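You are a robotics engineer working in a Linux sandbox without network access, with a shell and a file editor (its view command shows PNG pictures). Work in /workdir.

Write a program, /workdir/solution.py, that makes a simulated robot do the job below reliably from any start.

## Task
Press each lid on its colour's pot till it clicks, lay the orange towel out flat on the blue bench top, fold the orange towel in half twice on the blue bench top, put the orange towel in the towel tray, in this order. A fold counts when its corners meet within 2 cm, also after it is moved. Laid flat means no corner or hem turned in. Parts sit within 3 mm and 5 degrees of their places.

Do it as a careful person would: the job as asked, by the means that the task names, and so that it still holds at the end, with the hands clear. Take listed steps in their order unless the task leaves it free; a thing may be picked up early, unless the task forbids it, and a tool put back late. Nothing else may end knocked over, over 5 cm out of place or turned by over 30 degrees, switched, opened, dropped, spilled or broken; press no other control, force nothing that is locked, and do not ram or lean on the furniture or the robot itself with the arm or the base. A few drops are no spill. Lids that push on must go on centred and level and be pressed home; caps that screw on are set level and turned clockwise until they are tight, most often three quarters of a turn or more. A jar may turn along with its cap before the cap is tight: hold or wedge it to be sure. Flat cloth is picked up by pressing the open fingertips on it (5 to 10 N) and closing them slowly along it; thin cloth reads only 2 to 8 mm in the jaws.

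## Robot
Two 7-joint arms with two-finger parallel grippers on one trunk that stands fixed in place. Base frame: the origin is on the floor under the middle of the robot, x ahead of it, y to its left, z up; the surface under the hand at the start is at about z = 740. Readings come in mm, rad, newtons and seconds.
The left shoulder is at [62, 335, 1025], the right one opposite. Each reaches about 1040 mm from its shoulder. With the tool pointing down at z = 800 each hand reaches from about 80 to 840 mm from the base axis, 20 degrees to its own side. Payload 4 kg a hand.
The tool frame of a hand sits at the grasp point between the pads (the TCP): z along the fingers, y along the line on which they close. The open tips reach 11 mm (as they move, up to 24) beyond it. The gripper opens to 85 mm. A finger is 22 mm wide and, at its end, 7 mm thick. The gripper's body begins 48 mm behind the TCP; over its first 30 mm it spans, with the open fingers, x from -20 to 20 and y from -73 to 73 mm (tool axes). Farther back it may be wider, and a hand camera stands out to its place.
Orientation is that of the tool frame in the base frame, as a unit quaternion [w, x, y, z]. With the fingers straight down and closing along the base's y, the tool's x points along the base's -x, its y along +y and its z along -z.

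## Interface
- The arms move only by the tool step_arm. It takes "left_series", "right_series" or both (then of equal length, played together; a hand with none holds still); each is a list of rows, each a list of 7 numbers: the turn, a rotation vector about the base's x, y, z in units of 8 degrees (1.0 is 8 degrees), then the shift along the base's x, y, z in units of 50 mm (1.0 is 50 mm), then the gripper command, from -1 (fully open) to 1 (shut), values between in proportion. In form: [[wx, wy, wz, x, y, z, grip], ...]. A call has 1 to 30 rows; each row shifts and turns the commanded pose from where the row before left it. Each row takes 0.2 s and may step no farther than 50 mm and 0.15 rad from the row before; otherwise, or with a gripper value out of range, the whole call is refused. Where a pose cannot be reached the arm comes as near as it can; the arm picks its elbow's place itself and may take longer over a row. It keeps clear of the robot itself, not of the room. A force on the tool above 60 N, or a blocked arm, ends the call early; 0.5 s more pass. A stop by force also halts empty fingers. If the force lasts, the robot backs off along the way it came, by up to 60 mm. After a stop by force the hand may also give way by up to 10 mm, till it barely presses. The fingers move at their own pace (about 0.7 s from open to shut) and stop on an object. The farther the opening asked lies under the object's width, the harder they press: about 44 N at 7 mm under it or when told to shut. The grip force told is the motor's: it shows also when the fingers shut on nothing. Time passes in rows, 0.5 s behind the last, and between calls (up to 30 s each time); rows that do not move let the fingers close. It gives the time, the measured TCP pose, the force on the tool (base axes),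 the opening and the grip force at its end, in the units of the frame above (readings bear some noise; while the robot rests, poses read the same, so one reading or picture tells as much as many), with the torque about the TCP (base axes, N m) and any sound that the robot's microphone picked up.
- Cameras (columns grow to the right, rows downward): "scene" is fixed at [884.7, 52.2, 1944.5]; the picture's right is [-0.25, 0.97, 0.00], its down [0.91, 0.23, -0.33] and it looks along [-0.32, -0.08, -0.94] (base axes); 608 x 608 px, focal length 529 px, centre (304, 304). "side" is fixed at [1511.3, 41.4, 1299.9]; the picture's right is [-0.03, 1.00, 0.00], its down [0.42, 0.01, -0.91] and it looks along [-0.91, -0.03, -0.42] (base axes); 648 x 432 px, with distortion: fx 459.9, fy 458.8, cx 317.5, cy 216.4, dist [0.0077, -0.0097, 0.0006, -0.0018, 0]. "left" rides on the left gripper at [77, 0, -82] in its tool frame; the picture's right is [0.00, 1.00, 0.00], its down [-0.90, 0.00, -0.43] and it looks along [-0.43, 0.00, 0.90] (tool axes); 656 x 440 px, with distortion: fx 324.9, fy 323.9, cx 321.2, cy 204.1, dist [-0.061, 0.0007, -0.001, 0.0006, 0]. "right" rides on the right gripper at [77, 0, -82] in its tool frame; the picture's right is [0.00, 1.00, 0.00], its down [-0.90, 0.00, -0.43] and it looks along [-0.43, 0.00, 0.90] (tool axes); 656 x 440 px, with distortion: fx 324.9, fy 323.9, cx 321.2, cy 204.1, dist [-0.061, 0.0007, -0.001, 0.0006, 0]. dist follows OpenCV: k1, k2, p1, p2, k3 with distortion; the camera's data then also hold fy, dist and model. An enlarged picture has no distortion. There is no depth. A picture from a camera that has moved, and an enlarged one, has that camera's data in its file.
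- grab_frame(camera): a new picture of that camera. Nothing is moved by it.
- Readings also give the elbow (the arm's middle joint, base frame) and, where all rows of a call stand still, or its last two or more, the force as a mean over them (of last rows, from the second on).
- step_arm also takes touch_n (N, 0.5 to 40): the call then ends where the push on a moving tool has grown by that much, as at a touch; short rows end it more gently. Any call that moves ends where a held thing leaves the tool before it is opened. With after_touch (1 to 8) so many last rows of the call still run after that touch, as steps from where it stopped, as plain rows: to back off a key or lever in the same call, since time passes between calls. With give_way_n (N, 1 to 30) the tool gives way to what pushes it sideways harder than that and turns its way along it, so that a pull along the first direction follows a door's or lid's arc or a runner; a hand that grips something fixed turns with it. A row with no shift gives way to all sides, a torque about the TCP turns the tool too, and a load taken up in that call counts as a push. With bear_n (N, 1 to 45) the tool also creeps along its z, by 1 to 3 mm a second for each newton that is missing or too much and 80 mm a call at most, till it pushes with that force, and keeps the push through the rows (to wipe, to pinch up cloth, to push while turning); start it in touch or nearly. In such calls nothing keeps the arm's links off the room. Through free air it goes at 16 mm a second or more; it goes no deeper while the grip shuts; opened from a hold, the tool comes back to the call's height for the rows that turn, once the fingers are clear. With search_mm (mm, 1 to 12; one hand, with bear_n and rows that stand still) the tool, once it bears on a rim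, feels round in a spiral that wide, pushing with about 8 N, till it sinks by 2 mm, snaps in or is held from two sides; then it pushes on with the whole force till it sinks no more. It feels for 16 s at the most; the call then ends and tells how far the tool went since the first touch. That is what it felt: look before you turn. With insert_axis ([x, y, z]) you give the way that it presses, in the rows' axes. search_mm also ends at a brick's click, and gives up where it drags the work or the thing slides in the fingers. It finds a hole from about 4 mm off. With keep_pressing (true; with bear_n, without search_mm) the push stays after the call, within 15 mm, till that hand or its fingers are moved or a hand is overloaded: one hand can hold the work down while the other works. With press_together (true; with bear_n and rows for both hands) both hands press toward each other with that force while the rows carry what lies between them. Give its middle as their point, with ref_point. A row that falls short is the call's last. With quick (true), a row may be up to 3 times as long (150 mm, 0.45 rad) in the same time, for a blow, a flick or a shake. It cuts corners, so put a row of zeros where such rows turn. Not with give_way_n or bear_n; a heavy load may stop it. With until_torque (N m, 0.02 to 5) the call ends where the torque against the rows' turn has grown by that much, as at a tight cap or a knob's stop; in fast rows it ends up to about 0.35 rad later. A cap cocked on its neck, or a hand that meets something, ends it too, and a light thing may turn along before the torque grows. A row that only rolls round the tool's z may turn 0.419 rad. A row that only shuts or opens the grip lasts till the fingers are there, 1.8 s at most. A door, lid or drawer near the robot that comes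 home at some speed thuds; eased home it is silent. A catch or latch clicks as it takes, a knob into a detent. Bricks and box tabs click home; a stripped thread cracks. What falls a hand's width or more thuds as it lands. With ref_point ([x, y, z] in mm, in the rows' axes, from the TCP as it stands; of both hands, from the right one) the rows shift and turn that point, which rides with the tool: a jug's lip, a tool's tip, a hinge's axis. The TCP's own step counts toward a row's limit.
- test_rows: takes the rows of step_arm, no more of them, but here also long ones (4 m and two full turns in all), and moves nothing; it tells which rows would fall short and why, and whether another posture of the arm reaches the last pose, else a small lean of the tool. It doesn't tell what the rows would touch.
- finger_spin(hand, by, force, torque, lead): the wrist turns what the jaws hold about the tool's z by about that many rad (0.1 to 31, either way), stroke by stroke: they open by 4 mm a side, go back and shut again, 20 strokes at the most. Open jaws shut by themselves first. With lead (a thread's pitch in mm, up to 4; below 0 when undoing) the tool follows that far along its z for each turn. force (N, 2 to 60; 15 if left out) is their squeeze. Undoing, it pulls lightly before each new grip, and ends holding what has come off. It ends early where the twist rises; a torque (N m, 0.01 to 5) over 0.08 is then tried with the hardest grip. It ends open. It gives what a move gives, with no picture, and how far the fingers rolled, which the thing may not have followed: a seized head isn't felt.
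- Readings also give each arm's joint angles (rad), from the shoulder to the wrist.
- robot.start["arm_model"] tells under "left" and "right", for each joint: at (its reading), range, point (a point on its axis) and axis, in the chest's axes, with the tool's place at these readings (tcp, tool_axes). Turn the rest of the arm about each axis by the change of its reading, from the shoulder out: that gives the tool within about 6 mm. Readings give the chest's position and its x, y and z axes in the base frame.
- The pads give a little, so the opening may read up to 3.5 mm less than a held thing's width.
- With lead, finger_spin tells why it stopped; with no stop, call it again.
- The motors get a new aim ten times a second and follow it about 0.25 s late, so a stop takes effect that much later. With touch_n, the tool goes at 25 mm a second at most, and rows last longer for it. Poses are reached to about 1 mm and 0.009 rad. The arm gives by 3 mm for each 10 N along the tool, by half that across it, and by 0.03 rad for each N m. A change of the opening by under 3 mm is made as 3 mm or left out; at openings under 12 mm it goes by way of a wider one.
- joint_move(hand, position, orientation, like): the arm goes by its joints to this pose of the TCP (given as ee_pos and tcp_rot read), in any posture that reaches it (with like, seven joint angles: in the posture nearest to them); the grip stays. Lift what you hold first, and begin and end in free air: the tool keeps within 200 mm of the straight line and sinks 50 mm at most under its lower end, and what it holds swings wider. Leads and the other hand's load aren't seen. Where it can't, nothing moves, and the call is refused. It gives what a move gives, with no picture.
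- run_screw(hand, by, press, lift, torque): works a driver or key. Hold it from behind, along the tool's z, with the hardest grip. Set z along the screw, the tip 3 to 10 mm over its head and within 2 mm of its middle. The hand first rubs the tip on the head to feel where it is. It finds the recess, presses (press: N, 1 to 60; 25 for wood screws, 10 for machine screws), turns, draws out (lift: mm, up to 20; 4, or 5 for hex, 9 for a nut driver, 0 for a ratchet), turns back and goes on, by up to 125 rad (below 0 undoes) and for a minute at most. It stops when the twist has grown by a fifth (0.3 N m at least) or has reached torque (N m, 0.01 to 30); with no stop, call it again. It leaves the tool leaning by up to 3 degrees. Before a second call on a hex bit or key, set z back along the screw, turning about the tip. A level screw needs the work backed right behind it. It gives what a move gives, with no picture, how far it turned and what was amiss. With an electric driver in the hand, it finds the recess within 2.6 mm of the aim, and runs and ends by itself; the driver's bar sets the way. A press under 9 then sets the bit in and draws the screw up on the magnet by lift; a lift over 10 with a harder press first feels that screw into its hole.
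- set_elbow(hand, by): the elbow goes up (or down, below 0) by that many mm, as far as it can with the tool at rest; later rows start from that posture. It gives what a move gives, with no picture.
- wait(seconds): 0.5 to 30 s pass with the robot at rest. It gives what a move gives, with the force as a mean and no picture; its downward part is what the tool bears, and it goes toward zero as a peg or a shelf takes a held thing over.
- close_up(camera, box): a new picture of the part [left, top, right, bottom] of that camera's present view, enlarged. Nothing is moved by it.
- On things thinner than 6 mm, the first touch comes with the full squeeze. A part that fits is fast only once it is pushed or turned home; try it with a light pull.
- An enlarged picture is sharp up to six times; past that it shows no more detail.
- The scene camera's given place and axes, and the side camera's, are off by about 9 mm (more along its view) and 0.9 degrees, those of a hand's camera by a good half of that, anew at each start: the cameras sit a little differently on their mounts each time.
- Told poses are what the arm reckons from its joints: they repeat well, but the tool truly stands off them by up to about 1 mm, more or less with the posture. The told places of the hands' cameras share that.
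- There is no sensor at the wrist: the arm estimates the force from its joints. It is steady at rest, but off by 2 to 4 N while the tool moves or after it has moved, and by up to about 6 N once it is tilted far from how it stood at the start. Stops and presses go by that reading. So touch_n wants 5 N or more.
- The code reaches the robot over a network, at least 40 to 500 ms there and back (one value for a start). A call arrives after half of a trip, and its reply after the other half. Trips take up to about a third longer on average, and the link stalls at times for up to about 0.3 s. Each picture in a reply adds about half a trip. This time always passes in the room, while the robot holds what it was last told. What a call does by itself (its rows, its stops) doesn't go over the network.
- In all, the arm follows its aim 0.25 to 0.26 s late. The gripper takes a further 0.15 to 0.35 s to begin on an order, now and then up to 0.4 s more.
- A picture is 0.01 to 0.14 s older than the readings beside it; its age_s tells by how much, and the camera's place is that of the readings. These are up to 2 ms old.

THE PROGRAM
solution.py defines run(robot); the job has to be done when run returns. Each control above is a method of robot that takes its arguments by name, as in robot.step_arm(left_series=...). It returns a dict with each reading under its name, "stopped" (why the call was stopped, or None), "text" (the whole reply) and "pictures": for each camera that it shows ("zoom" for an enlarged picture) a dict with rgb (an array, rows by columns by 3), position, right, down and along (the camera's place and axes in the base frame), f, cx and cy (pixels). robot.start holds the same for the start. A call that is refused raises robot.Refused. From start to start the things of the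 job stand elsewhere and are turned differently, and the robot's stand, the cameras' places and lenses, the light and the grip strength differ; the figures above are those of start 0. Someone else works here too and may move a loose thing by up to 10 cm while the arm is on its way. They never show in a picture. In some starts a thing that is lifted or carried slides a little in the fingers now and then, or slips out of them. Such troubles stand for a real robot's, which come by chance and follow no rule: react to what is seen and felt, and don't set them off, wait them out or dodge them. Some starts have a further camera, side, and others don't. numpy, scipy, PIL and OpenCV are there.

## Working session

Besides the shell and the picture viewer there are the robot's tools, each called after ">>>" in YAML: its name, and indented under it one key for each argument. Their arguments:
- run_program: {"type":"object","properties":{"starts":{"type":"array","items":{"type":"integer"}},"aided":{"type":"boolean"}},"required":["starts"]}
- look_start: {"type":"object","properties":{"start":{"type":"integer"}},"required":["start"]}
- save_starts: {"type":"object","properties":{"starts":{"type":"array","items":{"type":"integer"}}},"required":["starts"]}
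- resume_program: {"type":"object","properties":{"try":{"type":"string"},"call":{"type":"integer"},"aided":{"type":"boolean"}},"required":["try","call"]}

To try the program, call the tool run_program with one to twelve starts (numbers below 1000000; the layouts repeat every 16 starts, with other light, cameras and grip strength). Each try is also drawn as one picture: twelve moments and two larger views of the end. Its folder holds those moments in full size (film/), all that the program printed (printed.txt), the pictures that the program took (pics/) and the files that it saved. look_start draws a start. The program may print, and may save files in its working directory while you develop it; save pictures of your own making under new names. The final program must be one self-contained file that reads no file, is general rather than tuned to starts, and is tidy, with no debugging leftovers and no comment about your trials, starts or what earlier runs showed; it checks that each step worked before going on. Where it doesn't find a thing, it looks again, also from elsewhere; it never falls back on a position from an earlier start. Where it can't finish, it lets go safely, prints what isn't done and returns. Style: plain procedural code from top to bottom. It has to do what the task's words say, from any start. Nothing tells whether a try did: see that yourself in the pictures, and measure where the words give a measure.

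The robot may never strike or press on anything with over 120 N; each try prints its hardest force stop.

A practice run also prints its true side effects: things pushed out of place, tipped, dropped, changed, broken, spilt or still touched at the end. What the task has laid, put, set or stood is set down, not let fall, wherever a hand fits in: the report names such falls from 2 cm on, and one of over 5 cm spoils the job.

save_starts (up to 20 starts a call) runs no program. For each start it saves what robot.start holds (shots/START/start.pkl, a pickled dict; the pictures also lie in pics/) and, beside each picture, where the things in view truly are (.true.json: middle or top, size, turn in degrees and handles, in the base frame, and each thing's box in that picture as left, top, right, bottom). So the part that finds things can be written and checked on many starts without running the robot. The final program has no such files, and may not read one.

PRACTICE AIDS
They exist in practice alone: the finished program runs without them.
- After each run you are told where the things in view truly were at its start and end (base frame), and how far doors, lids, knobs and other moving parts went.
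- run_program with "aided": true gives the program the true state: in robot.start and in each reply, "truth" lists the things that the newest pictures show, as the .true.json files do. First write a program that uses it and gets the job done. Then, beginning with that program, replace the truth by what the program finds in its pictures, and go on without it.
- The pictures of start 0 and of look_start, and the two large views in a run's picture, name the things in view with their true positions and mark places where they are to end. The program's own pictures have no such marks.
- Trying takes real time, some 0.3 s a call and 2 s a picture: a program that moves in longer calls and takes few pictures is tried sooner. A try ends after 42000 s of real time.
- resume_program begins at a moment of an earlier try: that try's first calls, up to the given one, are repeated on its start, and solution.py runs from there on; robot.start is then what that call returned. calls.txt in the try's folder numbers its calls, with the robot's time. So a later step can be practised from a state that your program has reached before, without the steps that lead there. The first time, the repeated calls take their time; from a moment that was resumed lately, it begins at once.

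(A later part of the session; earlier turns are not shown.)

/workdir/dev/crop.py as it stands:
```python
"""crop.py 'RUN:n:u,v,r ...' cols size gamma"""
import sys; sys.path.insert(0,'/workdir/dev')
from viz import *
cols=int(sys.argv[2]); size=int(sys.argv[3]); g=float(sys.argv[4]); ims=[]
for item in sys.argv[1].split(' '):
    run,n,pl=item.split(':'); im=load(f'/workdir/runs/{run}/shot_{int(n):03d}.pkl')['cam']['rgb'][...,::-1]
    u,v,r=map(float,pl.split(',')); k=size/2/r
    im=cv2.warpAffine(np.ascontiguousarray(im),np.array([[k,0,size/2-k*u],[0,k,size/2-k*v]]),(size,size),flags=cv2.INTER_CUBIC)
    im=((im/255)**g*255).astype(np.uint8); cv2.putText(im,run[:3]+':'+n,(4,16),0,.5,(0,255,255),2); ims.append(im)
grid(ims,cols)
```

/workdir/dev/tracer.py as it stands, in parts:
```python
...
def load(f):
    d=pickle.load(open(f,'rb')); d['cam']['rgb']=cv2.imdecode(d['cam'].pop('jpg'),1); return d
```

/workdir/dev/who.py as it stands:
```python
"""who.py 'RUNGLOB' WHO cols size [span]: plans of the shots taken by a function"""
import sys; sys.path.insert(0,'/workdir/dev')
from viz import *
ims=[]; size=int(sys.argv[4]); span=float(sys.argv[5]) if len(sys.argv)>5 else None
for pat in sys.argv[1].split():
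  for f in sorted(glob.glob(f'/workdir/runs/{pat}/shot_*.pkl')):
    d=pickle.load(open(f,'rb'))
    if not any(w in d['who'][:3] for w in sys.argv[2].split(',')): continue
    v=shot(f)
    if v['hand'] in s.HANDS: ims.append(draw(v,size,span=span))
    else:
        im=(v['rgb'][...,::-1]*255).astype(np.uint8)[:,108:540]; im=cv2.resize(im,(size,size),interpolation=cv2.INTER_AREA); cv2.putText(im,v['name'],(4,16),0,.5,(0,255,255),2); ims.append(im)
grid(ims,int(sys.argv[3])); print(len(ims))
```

View /workdir/v/a.png

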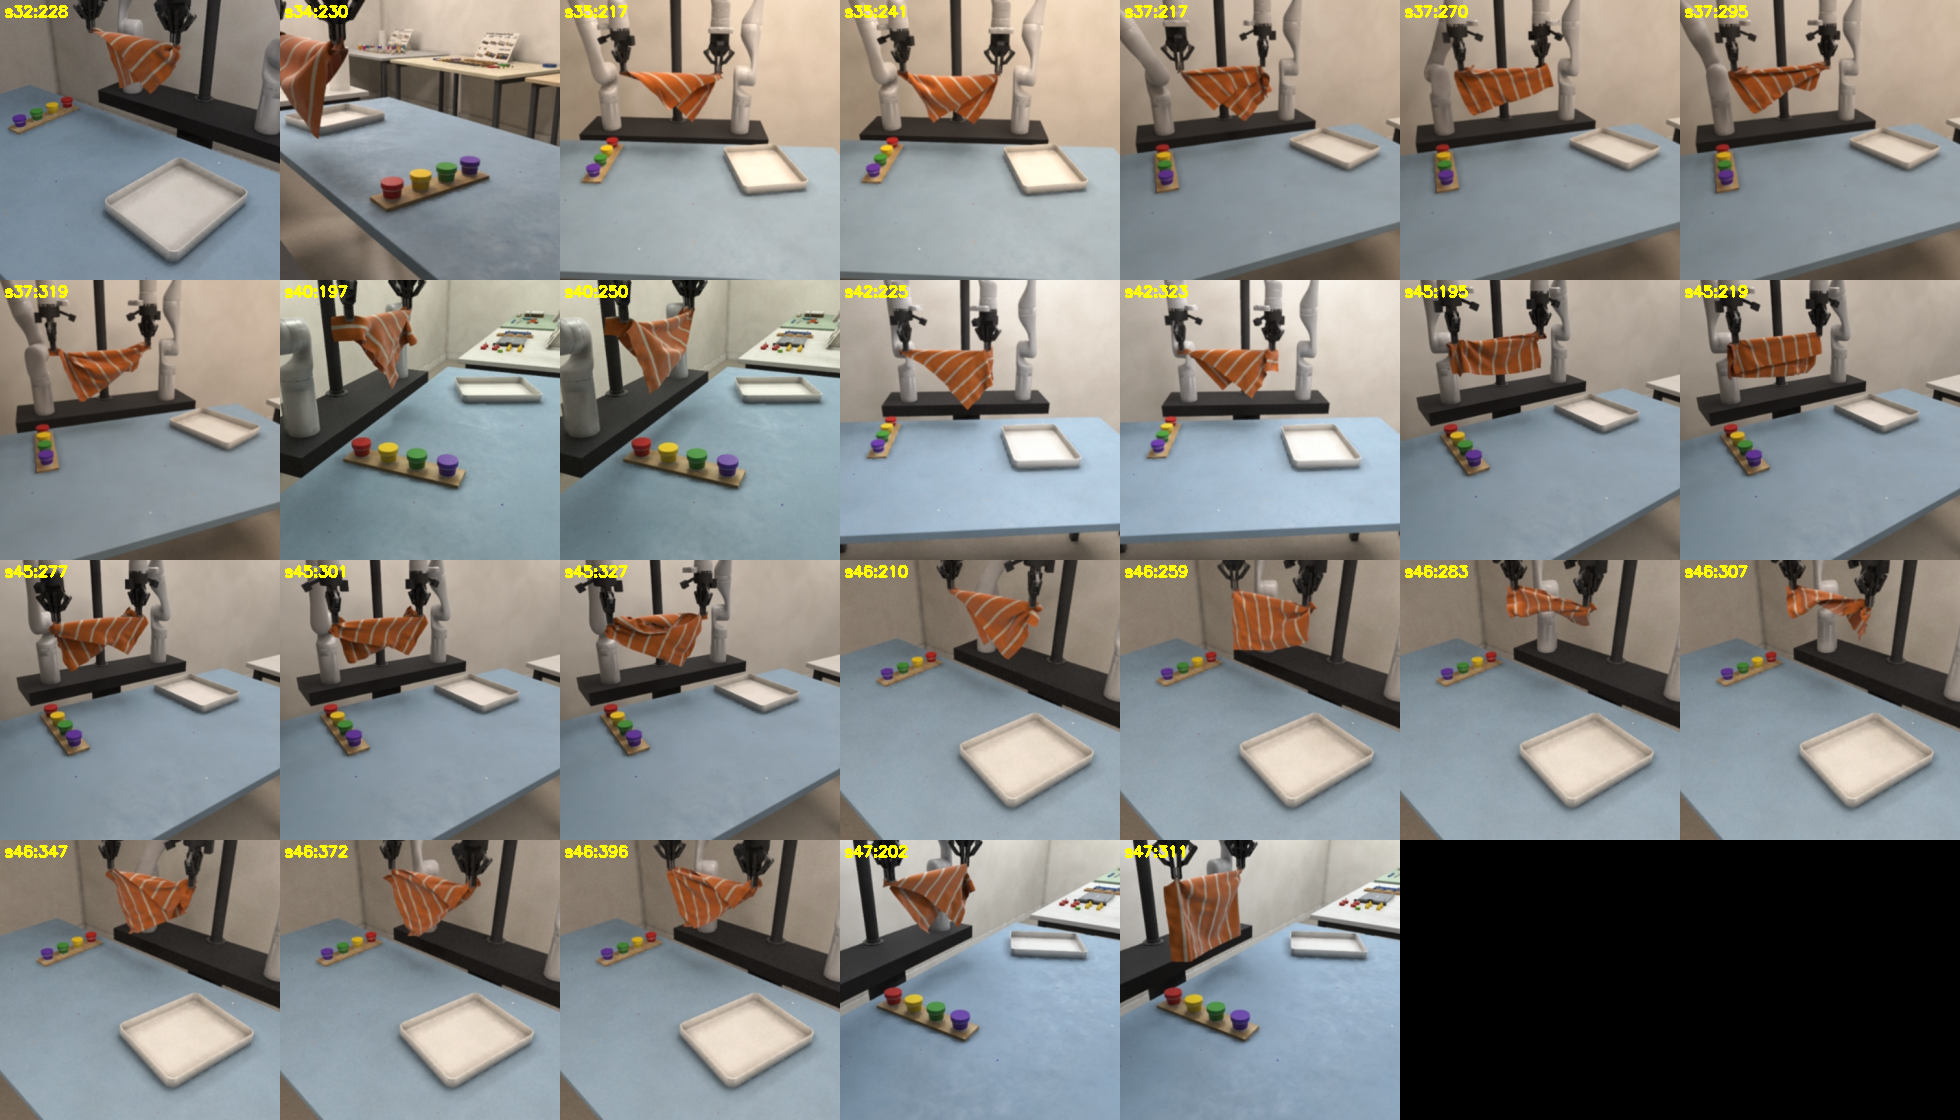

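```bash
cd /workdir && awk '/^21[0-9] |^22[0-5] /{p=1} /^226 /{p=0} p' runs/028_start46/trace.txt | grep -v towel | cut -c1-260; echo; awk '/^23[2-9] |^24[0-1] /{p=1} /^242 /{p=0} p' runs/028_start34/trace.txt | grep -v towel | cut -c1-200; cat dev/reach.py; python3 - <<'E'
import pickle
s=pickle.load(open('/workdir/shots/0/start.pkl','rb'))
import pprint; pprint.pprint(s['arm_model']['right'],width=200)
E
```

```text
211 step carry<lay_as_triangle<take_hem_by_triangle left_=18 right=18 t=323.4 real=2423
     l [630.7, 71.0, 832.7] F=[-2.5, -4.3, 1.1] w=4.0 g=24.9 q=[0.3, 1.0, -0.3, 1.0, 0.3, 1.2, 0.2]
     r [631.9, -315.0, 833.6] F=[0.1, 2.8, 0.5] w=2.5 g=24.8 q=[0.5, 1.0, 0.9, 1.3, -0.8, 1.2, -0.9]
212 step carry<lay_as_triangle<take_hem_by_triangle left_=3 t=324.5 real=2469
     l [633.0, 57.4, 784.4] F=[0.9, -0.7, 1.5] w=4.0 g=24.5 q=[0.3, 1.0, -0.3, 1.1, 0.3, 1.1, 0.2]
213 step set_opening<let_go<lay_as_triangle left_=1 t=325.9 real=2519
     l [632.5, 57.7, 783.3] F=[-1.6, -0.1, 0.7] w=50.4 g=0.0 q=[0.3, 1.0, -0.3, 1.1, 0.3, 1.1, 0.2]
214 step withdraw<let_go<lay_as_triangle left_=3 t=327.0 real=2556
     l [631.7, 58.0, 833.4] F=[-0.7, -0.9, 1.3] w=50.4 g=0.0 q=[0.3, 1.0, -0.3, 1.0, 0.3, 1.2, 0.2]
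215 step travel<look<take_other_end_of_hem left_=9 t=329.4 real=2629
     l [428.8, -117.6, 1001.9] F=[-0.9, 0.4, 1.9] w=85.3 g=0.1 q=[0.6, 0.5, -0.4, 1.5, 0.2, 0.8, -0.1]
     !! left hand out of reach, approached as far as the arm can: row 9 (row 9: the arm would meet the other arm; short by 29.0 mm and 0.035 rad)
216 step travel<look<take_other_end_of_hem left_=1 t=330.1 real=2651
     l [429.5, -117.2, 1001.6] F=[-0.6, 0.5, 1.8] w=85.3 g=0.0 q=[0.6, 0.5, -0.4, 1.5, 0.2, 0.8, -0.1]
REFUSED joint_move it found no way there; nothing moved
217 step snap<look<take_other_end_of_hem left_=1 t=330.9 real=2675
     l [429.5, -117.2, 1001.6] F=[-0.7, 0.5, 1.8] w=85.3 g=0.1 q=[0.6, 0.5, -0.4, 1.5, 0.2, 0.8, -0.1]
218 grab snap<look<take_other_end_of_hem<take_hem_by_triangle camer=left
## peaks right [ 632. -315.] [(array([ 453., -156.]), 0.4, np.float64(0.99), 240), (array([460., -34.]), 0.7, np.float64(-0.09), 329), (array([651.,  92.]), 0.9, np.float64(0.9), 408), (array([707.,  76.]), 1.4, np.float64(0.93), 399), (array([ 581., -302.]), 
219 step travel<look<take_corner left_=3 t=332.3 real=2720
     l [440.1, -125.3, 884.3] F=[-0.9, -3.1, 3.3] w=85.3 g=0.1 q=[0.6, 0.6, -0.3, 1.7, 0.3, 0.5, -0.1]
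220 step snap<look<take_corner left_=1 t=333.1 real=2743
     l [440.3, -125.1, 884.8] F=[-0.9, -3.1, 3.2] w=85.3 g=0.1 q=[0.6, 0.6, -0.3, 1.7, 0.3, 0.5, -0.1]
221 grab snap<look<take_corner<take_other_end_of_hem camer=left
## examine left [ 453. -156.] [(array([ 451., -156.]), array([0.26, 0.43, 0.42, 0.  , 0.  , 0.  ]))]
222 step travel<touch_down left_=5 t=335.0 real=2803
     l [463.1, -139.6, 867.4] F=[-1.1, -0.5, 1.4] w=40.3 g=0.0 q=[0.6, 0.8, -0.4, 1.3, 0.3, 0.9, -0.1]
     !! left hand out of reach, approached as far as the arm can: row 3 (row 3: the arm would meet the other arm; short by 16.0 mm and 0.105 rad)
223 step travel<touch_down left_=2 t=335.8 real=2827
     l [462.9, -139.3, 868.7] F=[-0.6, -0.3, 1.3] w=40.3 g=0.0 q=[0.6, 0.8, -0.4, 1.3, 0.3, 0.9, -0.1]
     !! left hand out of reach, approached as far as the arm can: row 1 (row 1: the arm would meet the other arm; short by 30.0 mm and 0.0 rad)
REFUSED joint_move it found no way there; nothing moved
## LOST [' "solution.py", line 949, in pinch\n    touch_down(pressing_poses(grips, PINCH_OPENING), pile, plan)\n    ~~~~~~~~~~^^^^^^^^^^^^^^^^^^^^^^^^^^^^^^^^^^^^^^^^^^^^^^^^^^\n  ', ' "solution.py", line 917, in touch_down\n    raise Lost\n<run_path>.Lost\n']
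224 step set_opening<let_go<put_down left_=1 t=337.0 real=2865
     l [462.9, -139.3, 868.7] F=[-0.7, -0.3, 1.3] w=50.4 g=0.0 q=[0.6, 0.8, -0.4, 1.3, 0.3, 0.9, -0.1]
225 step withdraw<let_go<put_down left_=3 t=340.5 real=2972
     l [460.3, -134.8, 893.4] F=[-1.3, -2.3, -0.1] w=50.4 g=0.0 q=[0.3, 1.3, -1.6, 1.3, 1.4, 1.5, -0.7]
     !! left hand out of reach, approached as far as the arm can: row 2 (row 2: the arm would meet the other arm; short by 8.0 mm and 0.0 rad)

232 step carry<lay_as_triangle<take_hem_by_triangle left_=3 t=343.6 real=2433
     l [680.4, 235.8, 783.3] F=[0.5, 0.7, 1.9] w=1.9 g=29.8 q=[0.1, 1.0, -0.1, 1.1, 0.1, 1.0, 0.6]
233 step set_opening<let_go<lay_as_triangle left_=1 t=345.0 real=2482
     l [679.8, 235.9, 783.0] F=[0.6, 1.1, 1.0] w=49.9 g=0.1 q=[0.1, 1.0, -0.1, 1.1, 0.1, 1.1, 0.6]
234 step withdraw<let_go<lay_as_triangle left_=3 t=346.2 real=2522
     l [680.2, 235.4, 832.9] F=[-0.4, -1.2, 0.2] w=49.9 g=0.1 q=[0.1, 0.9, -0.1, 1.0, 0.1, 1.2, 0.6]
235 step travel<look<take_other_end_of_hem left_=9 t=348.6 real=2598
     l [449.4, 34.6, 1015.0] F=[-0.8, -2.8, 2.5] w=85.1 g=0.1 q=[0.5, 0.2, -0.2, 1.8, 0.1, 0.7, -0.1]
236 step snap<look<take_other_end_of_hem left_=1 t=349.4 real=2623
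     l [449.6, 35.0, 1015.4] F=[0.4, -2.4, 1.6] w=85.1 g=0.1 q=[0.5, 0.2, -0.2, 1.8, 0.1, 0.7, -0.0]
237 grab snap<look<take_other_end_of_hem<take_hem_by_triangle camer=left
## peaks right [ 681. -139.] [(array([675., 278.]), 0.5, np.float64(0.62), 417), (array([461., -33.]), 0.5, np.float64(1.0), 244), (array([ 636., -128.]), 1.2, np.float64(-0.97), 46), (array([736., 24
238 step travel<look<take_corner left_=4 t=351.1 real=2678
     l [438.3, -9.8, 884.3] F=[0.0, 0.1, 1.4] w=85.1 g=0.1 q=[0.8, 0.4, -0.0, 2.0, 0.3, 0.3, -0.4]
239 step snap<look<take_corner left_=1 t=351.8 real=2702
     l [438.4, -9.5, 884.8] F=[0.1, 0.5, 1.0] w=85.1 g=0.1 q=[0.8, 0.4, -0.0, 2.0, 0.3, 0.3, -0.4]
240 grab snap<look<take_corner<take_other_end_of_hem camer=left
## examine left [461. -33.] [(array([461., -34.]), array([0.05, 0.5 , 0.09, 0.  , 0.  , 0.  ]))]
241 step travel<touch_down left_=5 t=353.8 real=2765
     l [490.9, -19.2, 804.8] F=[-1.1, 0.4, 3.2] w=40.0 g=0.0 q=[0.6, 0.8, -0.1, 1.4, 0.1, 0.9, -0.2]
"""dry run of the two-hand moves on all layouts: poses out of reach, leans, wrist and camera room"""
import sys,json,glob; sys.path.insert(0,'/workdir'); sys.path.insert(0,'/workdir/dev')
import numpy as np, solution as s
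from solution import *
log=[]
def fake_move(*legs,step=45,**o):
    for leg in legs:
        for h in HANDS:
            if h in leg:
                jump=(length(leg[h][3:5]-aim[h][3:5]),abs(leg[h][5]-aim[h][5]))
                aim[h]=leg[h].copy(); off=aim[h][5]-bearing(h,aim[h])-180
                if not within_reach(h,aim[h]): log.append(f'UNREACH {h[0]} {np.round(aim[h]).astype(int).tolist()}')
                if 'left' in leg and 'right' in leg and (jump[1]>40): log.append(f'jump {h[0]} {np.round(jump)}')
                M['lean']=max(M['lean'],length(aim[h][3:5])); M['yaw']=max(M['yaw'],abs(off))
        if all(h in leg for h in HANDS):
            w=[aim[h][:3]-310*tool_axes(aim[h])[:,2] for h in HANDS]; c=[aim[h][:3]+tool_axes(aim[h])@CAMERA_PLACE for h in HANDS]
            M['wrist']=min(M['wrist'],length(w[0]-w[1])); M['cam']=min(M['cam'],length(c[0]-c[1]))
    return True
s.move=fake_move; s.thickness=lambda h:4.5; s.reading=lambda h,n:0; s.side_view=lambda:0; s.report=lambda t:0; s.undisturbed=lambda *a:True
def stage(name,f):
    global M
    M=dict(lean=0,yaw=0,wrist=999,cam=999); log.clear()
    try: f()
    except Lost: log.append('LOST')
    if len(sys.argv)>1 or log or M['wrist']<235 or M['cam']<105: print(n,name,{k:round(v) for k,v in M.items()},log[:3])
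for n in range(16):
    T={}
    for f in sorted(glob.glob(f'/workdir/shots/{n}/pics/*.true.json')): T.update({t['name']:t for t in json.load(open(f))['things']})
    b=T['blue bench top']['top']; t=T['tray']; a=np.radians(t['yaw']); edge=t['top'][1]-120*abs(np.sin(a))-150*abs(np.cos(a))
    state.update(near=b[0]-350,middle=(edge+b[1]-270)/2,twist={}); state['rack']=(np.array([state['near']+190,b[1]-300]),heading(0),RACK_HALF); state['tray']=(np.array(t['top'][:2]),heading(wrap(t['yaw']+90,180)),TRAY_HALF)
    def fresh():
        for h in HANDS: aim[h]=rest_pose(h)
    def hem(depth,way):
        ends=[dict(tip=strip_place(depth,k*147),hem=heading(-90*k),side=heading(way),inward=unit(heading(-90*k)+heading(way)),flaw=.5,woven=True) for k in(1,-1)]
        fresh(); take_bare_hem(None,ends); log.append(('swivel',[round(wrap(aim[h][5]-90,180)) for h in HANDS])) if abs(wrap(aim['left'][5]-90,180))+abs(wrap(aim['right'][5]-90,180))>1 else 0; lay_from_hem()
    stage('near hem',lambda:hem(front(),0)); stage('far hem',lambda:hem(front()+426,180))
    def f1():
        fresh(); pinch(grips_along(strip_place(front()+213),heading(90),294),8); lay_folded(strip_place(max(40,360-state['near'])),heading(180),205,90)
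    x=state['near']+max(40,360-state['near'])+95
    def f2():
        fresh(); pinch(grips_along(np.array([x,state['middle']]),heading(0),213),8); lay_folded(np.array([x,state['middle']+110]),heading(90),135,0)
    def tr():
        fresh(); pinch(grips_along(np.array([x,state['middle']+112]),heading(0),213),8); lay_in_tray()
    def tri():
        for k in HANDS:
            state['twist']={'left':180,'right':180}; aim.update(both_holding(strip_place(200),100,330)); lay_as_triangle(k)
    stage('fold1',f1); stage('fold2',f2); stage('tray',tr); stage('tri',tri)
{'at': [0.48241, 0.46024, 1.1308, 1.36048, -0.41364, 1.57149, -2.53719],
 'axis': [[0.0, 0.0, 1.0], [-0.4639, 0.8859, 0.0], [-0.3935, -0.2061, -0.896], [0.5205, 0.7534, -0.4019], [-0.8232, 0.5677, -0.002], [0.5677, 0.8232, 0.0002], [-0.0012, 0.0006, 1.0]],
 'point': [[60.0, -330.0, -128.4], [62.5, -334.8, 0.0], [148.2, -297.1, 188.5], [234.3, -248.9, 374.4], [409.2, -362.4, 372.3], [496.5, -422.4, 372.5], [496.8, -422.4, 205.0]],
 'range': [[-3.05433, 3.05433], [-2.19911, 2.19911], [-3.05433, 3.05433], [0.03491, 2.53073], [-3.05433, 3.05433], [-2.04204, 2.04204], [-3.05433, 3.05433]],
 'slides': [False, False, False, False, False, False, False],
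 'tcp': [497.0, -422.5, 63.0],
 'tool_axes': [[-1.0, -0.0007, -0.0012], [-0.0007, 1.0, -0.0006], [0.0012, -0.0006, -1.0]]}
```

```bash
cd /workdir && grep -c set_elbow runs/*/calls.txt | grep -v ":0"; python3 - <<'E'
import re,glob
for run in sorted(glob.glob('/workdir/runs/028*')):
    out={'l':[],'r':[]}; n=0; last={'l':9,'r':9}
    for l in open(run+'/trace.txt'):
        m=re.match(r'(\d+) (\w+) (\S*)',l)
        if m: n=int(m[1]); who=m[3]
        m=re.match(r'     ([lr]) .* q=(\[.*\])',l)
        if m:
            q=eval(m[2]); a=q[2]
            if abs(a-last[m[1]])>0.45: out[m[1]].append(f'{n}:{a}'); last[m[1]]=a
    print(run[-7:],'L',' '.join(out['l'])); print('        R',' '.join(out['r']))
E
awk '/^22[5-9] |^23[0-9] |^24[0-9] /{p=1} /^250 /{p=0} p' runs/028_start37/trace.txt | grep -v towel | cut -c1-230
```

```text
start32 L 1:-0.1 32:-0.8 35:-0.1 41:-0.6 225:-0.1 253:-0.6 256:-0.0 263:-0.5 286:0.1 298:-0.5 301:0.1 318:-0.6 324:0.0 344:-0.8 347:-0.3
        R 2:0.6 18:0.1 27:0.6 104:-0.2 107:1.0 119:0.5 244:-0.0 252:0.6 267:-0.1 282:0.4
start33 L 1:-0.1 47:-0.6 65:0.1
        R 2:0.6 15:0.1 36:1.5 39:2.4 135:1.4 153:2.3 168:1.6 170:1.1
start34 L 1:-0.1 47:-0.9 50:-0.1 56:-0.7 189:0.2 201:-0.7 207:-0.0 217:-0.7 223:-0.2 327:-0.9 342:-1.4 345:-0.9 355:-1.4 358:-0.8 361:-1.4 364:-0.8
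        R 2:0.6 15:0.1 42:0.6 104:-0.1 147:0.4 190:-0.2 200:0.6 211:0.0 368:0.6
start35 L 1:-0.1 44:-0.6 184:-1.1 193:-0.5 204:-1.1 207:0.1 222:-0.6 225:0.1 228:-0.5 231:0.4 234:-0.1 287:0.4 291:-0.2 302:0.6 306:0.1 317:0.8
        R 2:0.6 15:0.1 27:0.6 68:-0.5 117:-1.1 120:0.2 183:0.7 194:-0.1 201:0.7 246:-0.1 265:0.6 280:-0.2 290:0.4 295:-0.2 305:0.4 310:-0.2 320:0.4
start36 L 1:-0.1 41:-0.6
        R 2:0.7 15:0.1 33:0.6 175:1.1 181:0.5 205:1.5 220:1.0
start37 L 1:-0.1 32:-0.6 38:-0.1 44:-0.7 195:0.1 214:-0.4 244:0.2 257:-0.5 260:0.3 275:-0.2 279:0.5 282:-0.2 285:0.6 288:-0.4 327:0.2
        R 2:0.6 78:1.4 81:2.8 117:2.3 121:1.8 124:2.3 127:1.1 130:2.0 204:1.2 207:1.9 216:0.9 218:2.1 222:1.4 247:-1.3 255:-1.8 269:-1.0 271:-2.1 300:-1.6 306:-2.3 338:-1.8
start38 L 1:-0.1 44:-0.6
        R 2:0.6 15:0.1 33:0.6 95:1.1 101:0.5 125:1.4
start40 L 1:-0.1 29:-0.6 175:0.0 274:0.6 288:-0.2 304:0.5 325:-0.5 333:0.2
        R 2:0.7 15:1.8 21:1.0 53:-0.8 106:-1.3 109:-0.4 168:-1.2 171:-0.5 184:-1.2 187:-0.3 225:0.3 236:-0.3 309:0.2 324:0.7
start42 L 1:-0.1 35:-0.8 38:-0.0 44:-0.6 187:0.2 199:-0.3 202:0.3 212:-0.4 215:0.1 260:-0.4 286:0.2 287:-0.4 300:0.2 310:-0.4 313:0.2 339:-0.3 347:0.5
        R 2:0.6 15:-0.1 30:0.5 102:0.0 210:-0.5 259:-0.0 264:-0.6 274:-0.1 291:0.4 296:-0.2 301:-0.8 305:-0.3
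start45 L 1:-0.0 32:-0.5 38:0.1 44:-0.5 165:-0.0 170:-0.6 173:0.2 200:-0.4 203:0.2 206:-0.5 209:0.2 313:-0.3 316:0.3 323:-0.2 341:0.6
        R 2:0.6 15:-0.1 30:0.4 108:-0.2 111:0.3 182:-0.2 185:0.6 192:-0.2 227:0.5 230:-0.2 233:0.7 248:0.0 254:0.6 264:-0.1 267:0.8 282:0.3 298:1.1 332:0.4 337:0.9
start46 L 1:-0.1 32:-0.8 35:-0.1 41:-0.7 179:-0.2 184:-0.8 187:-0.2 197:-0.8 211:-0.3 225:-1.6 260:-1.1 306:-1.6 308:-1.1 337:-0.5 344:-1.1 362:-0.5
        R 2:0.6 104:0.1 107:1.2 180:0.6 183:1.2 188:0.5 195:1.3 209:2.4 211:0.9 332:1.4 346:2.4 348:1.0 383:0.5 386:1.1 389:0.6 410:1.1
start47 L 1:-0.1 38:-0.8 41:-0.1 47:-0.7 179:-0.2 189:-0.8 199:-0.3 289:0.2 296:-0.4 335:0.2
        R 2:0.6 85:1.1 94:0.6 187:0.1 226:0.6 241:-0.1 256:0.5 298:-0.1 301:0.4
225 step travel<park<take_lowest_corner right=12 t=375.2 real=3242
     r [392.0, -555.2, 1000.7] F=[0.1, -1.1, -0.3] w=84.8 g=0.1 q=[1.6, -0.8, 1.5, 1.7, 0.8, 1.5, -0.8]
226 step carry<take_lowest_corner<take_hem_by_triangle left_=19 t=379.8 real=3372
     l [473.8, -199.8, 1295.2] F=[2.5, 1.2, 0.5] w=1.6 g=28.6 q=[0.8, 0.5, -0.3, 0.6, 0.2, 1.4, 0.7]
227 step carry<take_lowest_corner<take_hem_by_triangle left_=18 t=384.2 real=3494
     l [482.0, 150.9, 913.8] F=[2.6, 1.8, -1.4] w=1.6 g=28.5 q=[0.2, 0.5, -0.3, 1.7, 0.2, 1.0, 1.2]
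228 step travel<look<take_lowest_corner right=19 t=389.6 real=3630
     r [480.9, -173.8, 1034.6] F=[0.6, -0.6, -1.5] w=85.3 g=0.0 q=[2.5, -1.1, 1.2, 1.6, 0.9, 1.6, 0.4]
229 step snap<look<take_lowest_corner right=1 t=390.6 real=3650
     r [480.9, -173.8, 1034.5] F=[0.6, -0.6, -1.6] w=85.3 g=0.1 q=[2.5, -1.1, 1.2, 1.6, 0.9, 1.6, 0.4]
230 grab snap<look<take_lowest_corner<take_hem_by_triangle camer=right
## trailing []
231 step travel<park<take_lowest_corner right=19 t=395.8 real=3748
     r [391.3, -556.0, 1000.3] F=[2.5, -0.5, -1.4] w=84.8 g=0.1 q=[1.6, -0.8, 1.5, 1.7, 0.8, 1.5, -0.8]
232 step carry<take_lowest_corner<take_hem_by_triangle left_=17 t=400.1 real=3812
     l [473.0, -202.0, 1295.4] F=[3.1, 0.5, -0.8] w=1.6 g=28.9 q=[0.8, 0.5, -0.4, 0.6, 0.3, 1.4, 0.7]
233 step carry<take_lowest_corner<take_hem_by_triangle left_=19 t=404.7 real=3872
     l [481.7, 151.0, 914.0] F=[1.6, 0.3, -1.0] w=1.6 g=29.0 q=[0.2, 0.5, -0.3, 1.7, 0.2, 1.0, 1.2]
234 step travel<look<take_lowest_corner right=19 t=409.3 real=3922
     r [483.1, -171.5, 1034.2] F=[1.6, -1.3, -1.0] w=84.8 g=0.1 q=[2.5, -1.1, 1.1, 1.6, 0.9, 1.6, 0.4]
235 step snap<look<take_lowest_corner right=1 t=410.3 real=3934
     r [482.6, -171.6, 1034.5] F=[0.3, -0.1, -0.1] w=84.8 g=0.0 q=[2.5, -1.1, 1.1, 1.6, 0.9, 1.6, 0.4]
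236 grab snap<look<take_lowest_corner<take_hem_by_triangle camer=right
## trailing []
237 step travel<park<take_lowest_corner right=19 t=415.7 real=4018
     r [391.8, -555.6, 999.7] F=[0.8, -0.3, 0.0] w=84.8 g=0.0 q=[1.6, -0.8, 1.5, 1.7, 0.8, 1.5, -0.8]
## LOST [' "solution.py", line 1145, in take_hem_by_triangle\n    lowest = take_lowest_corner(keeper, kept["flaw"] < 1)\n  ', ' "solution.py", line 1110, in take_lowest_corner\n    raise Lost\n<run_path>.Lost\n']
     l [401.5, -73.0, 785.1] F=[2.6, 0.7, -0.8] w=1.6 g=29.0 q=[0.7, 0.8, -0.3, 1.5, 0.3, 0.8, 0.6]
239 step set_opening<let_go<put_down left_=1 t=423.4 real=4130
     l [401.2, -72.9, 785.2] F=[2.1, 1.2, -1.0] w=50.4 g=0.1 q=[0.7, 0.8, -0.3, 1.5, 0.3, 0.8, 0.6]
240 step withdraw<let_go<put_down left_=3 t=424.8 real=4147
     l [401.4, -72.9, 835.6] F=[1.5, 1.0, -2.4] w=50.4 g=0.2 q=[0.7, 0.8, -0.3, 1.5, 0.3, 0.9, 0.7]
241 step travel<look<look_down left_=9 t=427.5 real=4159
     l [502.4, 16.2, 1154.4] F=[1.9, -1.1, -0.3] w=85.3 g=0.1 q=[0.2, 0.5, -0.4, 1.0, -0.2, 1.5, 1.0]
242 step snap<look<look_down left_=1 t=428.5 real=4163
     l [502.3, 16.1, 1154.3] F=[1.7, 0.5, -0.5] w=85.3 g=0.1 q=[0.2, 0.5, -0.4, 1.0, -0.2, 1.5, 1.0]
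243 grab snap<look<look_down<overview camer=left
## REPORT overview hems 49 92 sides 94 98 diag 114 52 top 795.0 open 0.24 [[499, -46, 29], [519, -81, 1], [609, -42, 1], [556, -117, 7]]
## shape [492. -85.] -11 [199.5 164.1] [35.9  0.3] [ 6.6  1.5 30.1 13.6] 10.9
## ACTION []
244 step travel<park<take_hold left_=19 t=433.8 real=4184
     l [391.9, 556.0, 1000.0] F=[1.8, 0.1, -1.2] w=85.3 g=0.0 q=[-0.4, 0.3, 0.2, 1.7, -0.1, 1.2, 0.1]
245 step travel<look<take_corner right=14 t=437.6 real=4199
     r [419.6, -105.5, 912.9] F=[0.9, -1.6, 0.2] w=84.8 g=0.0 q=[3.1, -1.0, 1.6, 1.9, 1.2, 1.6, -2.4]
     !! right hand out of reach, approached as far as the arm can: row 11 (row 11: joint 1 at its end (1 is at the shoulder); short by 13.0 mm and 0.017 rad)
246 step travel<look<take_corner right=1 t=438.6 real=4203
     r [419.3, -105.9, 930.0] F=[2.2, -0.5, -1.0] w=84.8 g=0.1 q=[3.0, -0.9, 1.6, 1.9, 1.2, 1.6, -2.4]
247 join swing_to<travel<look<take_corner hand=right posit=[426.61911466917644, 31.958273297296113, 930.0] t=452.5 real=4247
     r [427.3, 32.0, 930.2] F=[0.2, -1.1, 0.4] w=84.8 g=0.2 q=[-1.5, -1.3, -1.3, 1.4, -1.0, 1.6, -0.8]
248 step travel<look<take_corner right=2 t=453.7 real=4251
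     r [426.1, 31.7, 883.9] F=[0.4, -1.1, -1.3] w=84.8 g=0.1 q=[-1.5, -1.3, -1.4, 1.5, -1.1, 1.5, -0.8]
249 step snap<look<take_corner right=1 t=454.7 real=4255
     r [426.0, 31.7, 884.1] F=[0.5, -0.9, -1.2] w=84.8 g=0.1 q=[-1.5, -1.3, -1.4, 1.5, -1.1, 1.5, -0.8]
```

```bash
cd /workdir && python3 dev/who.py '028_start3* 028_start4[0256]' take_lowest_corner 9 220
```

```text
31
```

View /workdir/v/a.png

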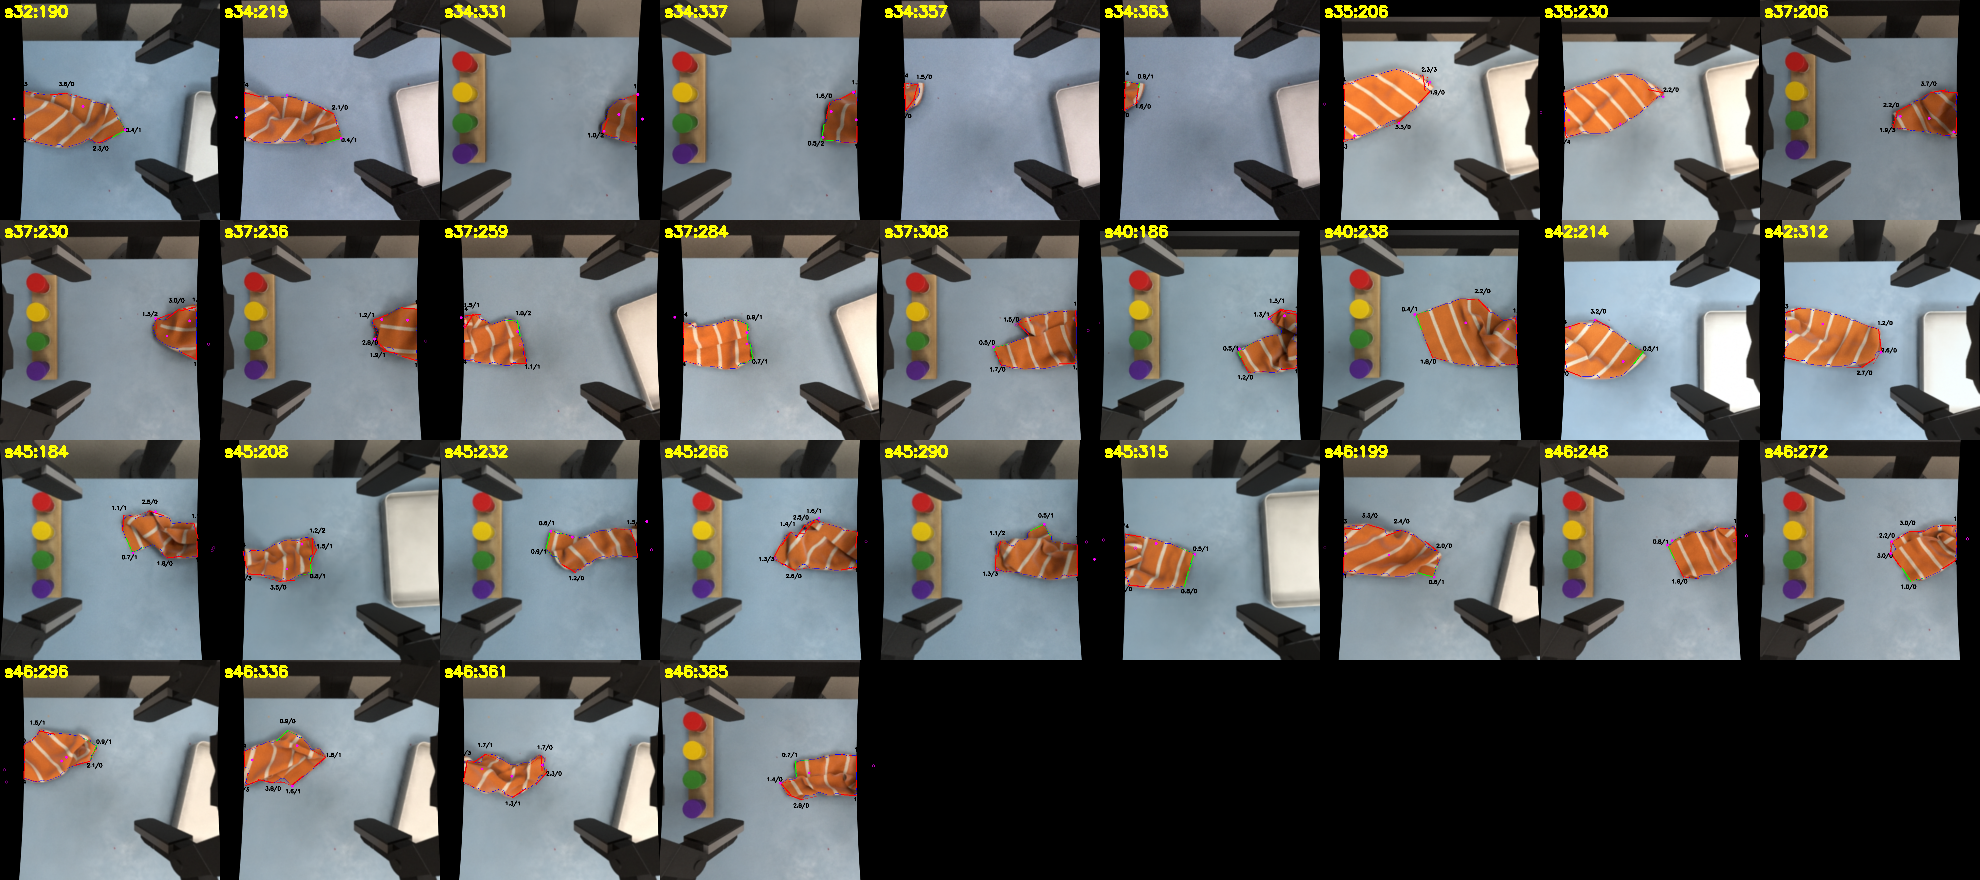

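```bash
cd /workdir && awk '/^31[1-6] |^33[4-9] /{p=1} /^317 |^340 /{p=0} p' runs/028_start32/trace.txt | cut -c1-130 | sed 's/ q=.*//'; python3 dev/crop.py '028_start32:313:250,170,110 028_start32:320:330,150,120 028_start32:326:328,200,220 028_start32:336:420,240,130 028_start32:346:330,170,160 028_start32:328:328,200,300' 3 520 1; ls runs/028_start32/shot_3[2-5]*; tail -30 runs/026_start1/trace.txt | grep "##" | cut -c1-220; grep "##" runs/026_start1/trace.txt runs/027_start1/trace.txt| cut -c1-220
```

```text
311 step carry<hoist<lay_folded left_=9 right=9 t=547.1 real=7220
     l [540.8, -226.2, 925.4] F=[-2.6, -0.3, 0.6] w=6.3 g=6.3
     r [362.0, -230.5, 926.7] F=[0.9, -2.1, 0.4] w=3.6 g=31.8
     towel [[564, -225, 778], [549, -207, 771], [547, -207, 767], [563, -214, 765]] open=0.08 top=921.0
## REPORT hanging hems 24 18 sides 17 4 diag 27 17 top 921.0 open 0.08 [[564, -225, 38], [549, -207, 31], [547, -207, 27], [563, -
312 step carry<lay_folded<fold_again left_=4 right=4 t=549.2 real=7268
     l [542.2, -227.1, 907.5] F=[-4.0, 0.0, -1.6] w=6.3 g=7.7
     r [362.6, -228.6, 907.6] F=[1.3, -1.2, 1.2] w=3.6 g=32.1
     towel [[565, -243, 758], [549, -221, 752], [547, -223, 747], [564, -234, 746]] open=0.07 top=901.0
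313 grab side_view<lay_folded<fold_again<see_to_towel camer=side
314 step carry<lay_folded<fold_again left_=16 right=16 t=553.2 real=7356
     l [545.4, 7.8, 771.0] F=[-2.6, -0.2, 3.0] w=6.9 g=8.9
     r [365.5, 8.4, 771.3] F=[2.8, 0.0, 4.1] w=3.6 g=31.6
     towel [[563, -121, 750], [544, -112, 741], [539, -122, 742], [559, -129, 741]] open=0.26 top=766.0
315 step set_opening<let_go<lay_folded left_=1 right=1 t=554.6 real=7386
     l [545.1, 9.1, 769.4] F=[-1.5, 0.9, 1.9] w=23.7 g=0.1
     r [364.4, 8.6, 770.3] F=[1.1, 0.8, 1.0] w=23.7 g=0.0
     towel [[561, -127, 751], [542, -117, 741], [538, -128, 742], [557, -135, 741]] open=0.27 top=765.0
316 step withdraw<let_go<lay_folded left_=3 right=3 t=555.8 real=7400
     l [545.0, 9.0, 819.0] F=[-1.0, -1.2, -1.2] w=23.7 g=0.0
     r [354.1, 8.3, 819.5] F=[-1.4, -0.3, 1.2] w=23.7 g=0.1
     towel [[561, -127, 750], [542, -117, 741], [538, -128, 742], [558, -135, 741]] open=0.28 top=766.0
334 step carry<hoist<lay_in_tray left_=22 right=22 t=593.0 real=7715
     l [723.9, 438.8, 953.6] F=[-1.5, 0.5, -0.8] w=4.5 g=31.9
     r [545.7, 428.8, 954.8] F=[1.4, 0.5, 1.0] w=3.9 g=32.3
     towel [[747, 419, 813], [727, 436, 794], [729, 434, 794], [735, 424, 794]] open=0.06 top=956.0
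335 step carry<lay_in_tray<put_in_tray left_=5 right=5 t=594.6 real=7756
     l [724.7, 438.5, 907.0] F=[-2.6, -0.3, 0.2] w=4.5 g=32.1
     r [545.1, 428.9, 906.6] F=[1.3, 0.7, 1.5] w=3.9 g=31.8
     towel [[749, 431, 766], [728, 452, 747], [731, 451, 748], [738, 440, 747]] open=0.07 top=908.0
336 grab side_view<lay_in_tray<put_in_tray<see_to_towel camer=side
337 step carry<lay_in_tray<put_in_tray left_=18 right=18 t=599.2 real=7879
     l [720.9, 245.9, 779.6] F=[-1.8, 2.4, 1.4] w=3.9 g=32.1
     r [544.1, 248.3, 781.5] F=[1.5, 0.5, 1.4] w=3.9 g=32.1
     towel [[750, 357, 745], [672, 300, 749], [739, 377, 747], [743, 375, 745]] open=0.24 top=780.0
338 step set_opening<let_go<lay_in_tray left_=1 right=1 t=600.6 real=7906
     l [720.7, 245.5, 779.3] F=[-1.3, 1.5, -0.5] w=24.0 g=0.0
     r [543.8, 248.2, 782.0] F=[-0.1, -0.2, 1.1] w=24.0 g=0.1
     towel [[750, 357, 745], [672, 300, 749], [739, 377, 747], [743, 375, 745]] open=0.26 top=777.0
339 step withdraw<let_go<lay_in_tray left_=3 right=3 t=602.0 real=7922
     l [720.1, 245.5, 829.0] F=[-0.4, -1.0, -0.4] w=24.0 g=0.1
     r [533.4, 244.9, 830.0] F=[-0.5, -0.9, 0.9] w=24.0 g=0.0
     towel [[750, 357, 745], [672, 299, 749], [739, 377, 747], [743, 375, 745]] open=0.27 top=765.0
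runs/028_start32/shot_320.pkl
runs/028_start32/shot_323.pkl
runs/028_start32/shot_327.pkl
runs/028_start32/shot_329.pkl
runs/028_start32/shot_336.pkl
runs/028_start32/shot_346.pkl
runs/028_start32/shot_354.pkl
## REL start [(107, -11, 13), (104, 28, 21), (110, -2, 6), (107, -4, 9)]
## 2.9 3.2
## REL laid [(116, 105, 4), (108, 125, 18), (115, 133, 5), (112, 126, 1)]
## REPORT fold2 hems 25 9 sides 21 17 diag 28 16 top 769.0 open 0.26 [[643, 67, 744], [649, 46, 757], [659, 44, 744], [652, 48, 741]]
## REL free [(113, 114, 4), (104, 134, 17), (110, 142, 4), (108, 135, 1)]
## box 527 35 221 153 38
runs/026_start1/trace.txt:## TR start [[522, 184, 744], [681, -15, 753], [687, -19, 741], [519, 184, 744]] top 764.0 open 0.46
runs/026_start1/trace.txt:## REL hanging [(108, -17, 21), (104, 24, 27), (110, 3, 12), (106, 2, 17)]
runs/026_start1/trace.txt:## REL start [(107, -11, 13), (104, 28, 21), (110, -2, 6), (107, -4, 9)]
runs/026_start1/trace.txt:## 2.9 3.2
runs/026_start1/trace.txt:## REL laid [(116, 105, 4), (108, 125, 18), (115, 133, 5), (112, 126, 1)]
runs/026_start1/trace.txt:## REPORT fold2 hems 25 9 sides 21 17 diag 28 16 top 769.0 open 0.26 [[643, 67, 744], [649, 46, 757], [659, 44, 744], [652, 48, 741]]
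runs/026_start1/trace.txt:## REL free [(113, 114, 4), (104, 134, 17), (110, 142, 4), (108, 135, 1)]
runs/026_start1/trace.txt:## box 527 35 221 153 38
runs/027_start1/trace.txt:## TR start [[643, 67, 744], [649, 46, 757], [659, 44, 744], [652, 48, 741]] top 769.0 open 0.26
runs/027_start1/trace.txt:## [(4.3, array(18.7)), (7.2, array(20.3))]
runs/027_start1/trace.txt:## REL pinched [(111, 101, 4), (103, 115, 19), (109, 130, 4), (106, 122, 1)]
runs/027_start1/trace.txt:## REL hanging [(107, -1, 71), (105, 26, 80), (111, 3, 58), (108, 2, 60)]
runs/027_start1/trace.txt:## True {'left': array([654., 551., 954.,  -0.,  -0., 167.,   0.]), 'right': array([474., 571., 952.,  26.,  56., 167.,   0.])}
runs/027_start1/trace.txt:## REL start [(98, -10, 23), (103, 20, 30), (104, -3, 9), (99, -4, 10)]
runs/027_start1/trace.txt:## REL laid [(106, -61, 11), (115, -50, 5), (112, -69, 5), (107, -68, 7)]
runs/027_start1/trace.txt:## REPORT tray hems 16 6 sides 7 19 diag 12 19 top 762.0 open 0.27 [[653, 469, 751], [659, 455, 745], [662, 474, 745], [656, 474, 747]]
runs/027_start1/trace.txt:## REL free [(105, -60, 11), (114, -48, 5), (113, -67, 5), (107, -66, 7)]
runs/027_start1/trace.txt:## box 537 429 224 158 165Traceback (most recent call last):
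  File "/workdir/dev/crop.py", line 6, in <module>
    run,n,pl=item.split(':'); im=load(f'/workdir/runs/{run}/shot_{int(n):03d}.pkl')['cam']['rgb'][...,::-1]
                                 ~~~~^^^^^^^^^^^^^^^^^^^^^^^^^^^^^^^^^^^^^^^^^^^^^^
  File "/workdir/dev/tracer.py", line 39, in load
    d=pickle.load(open(f,'rb')); d['cam']['rgb']=cv2.imdecode(d['cam'].pop('jpg'),1); return d
                  ~~~~^^^^^^^^
FileNotFoundError: [Errno 2] No such file or directory: '/workdir/runs/028_start32/shot_326.pkl'
```

```bash
cd /workdir && python3 dev/crop.py '028_start32:313:260,180,100 028_start32:320:330,150,120 028_start32:327:328,200,260 028_start32:329:328,200,260 028_start32:336:400,220,130 028_start32:346:330,170,150' 3 560 1; ls runs/028_start32/film
```

```text
00_0s.png
01_31s.png
02_55s.png
03_97s.png
04_120s.png
05_153s.png
06_193s.png
07_240s.png
08_300s.png
09_422s.png
10_525s.png
11_634s.png
```

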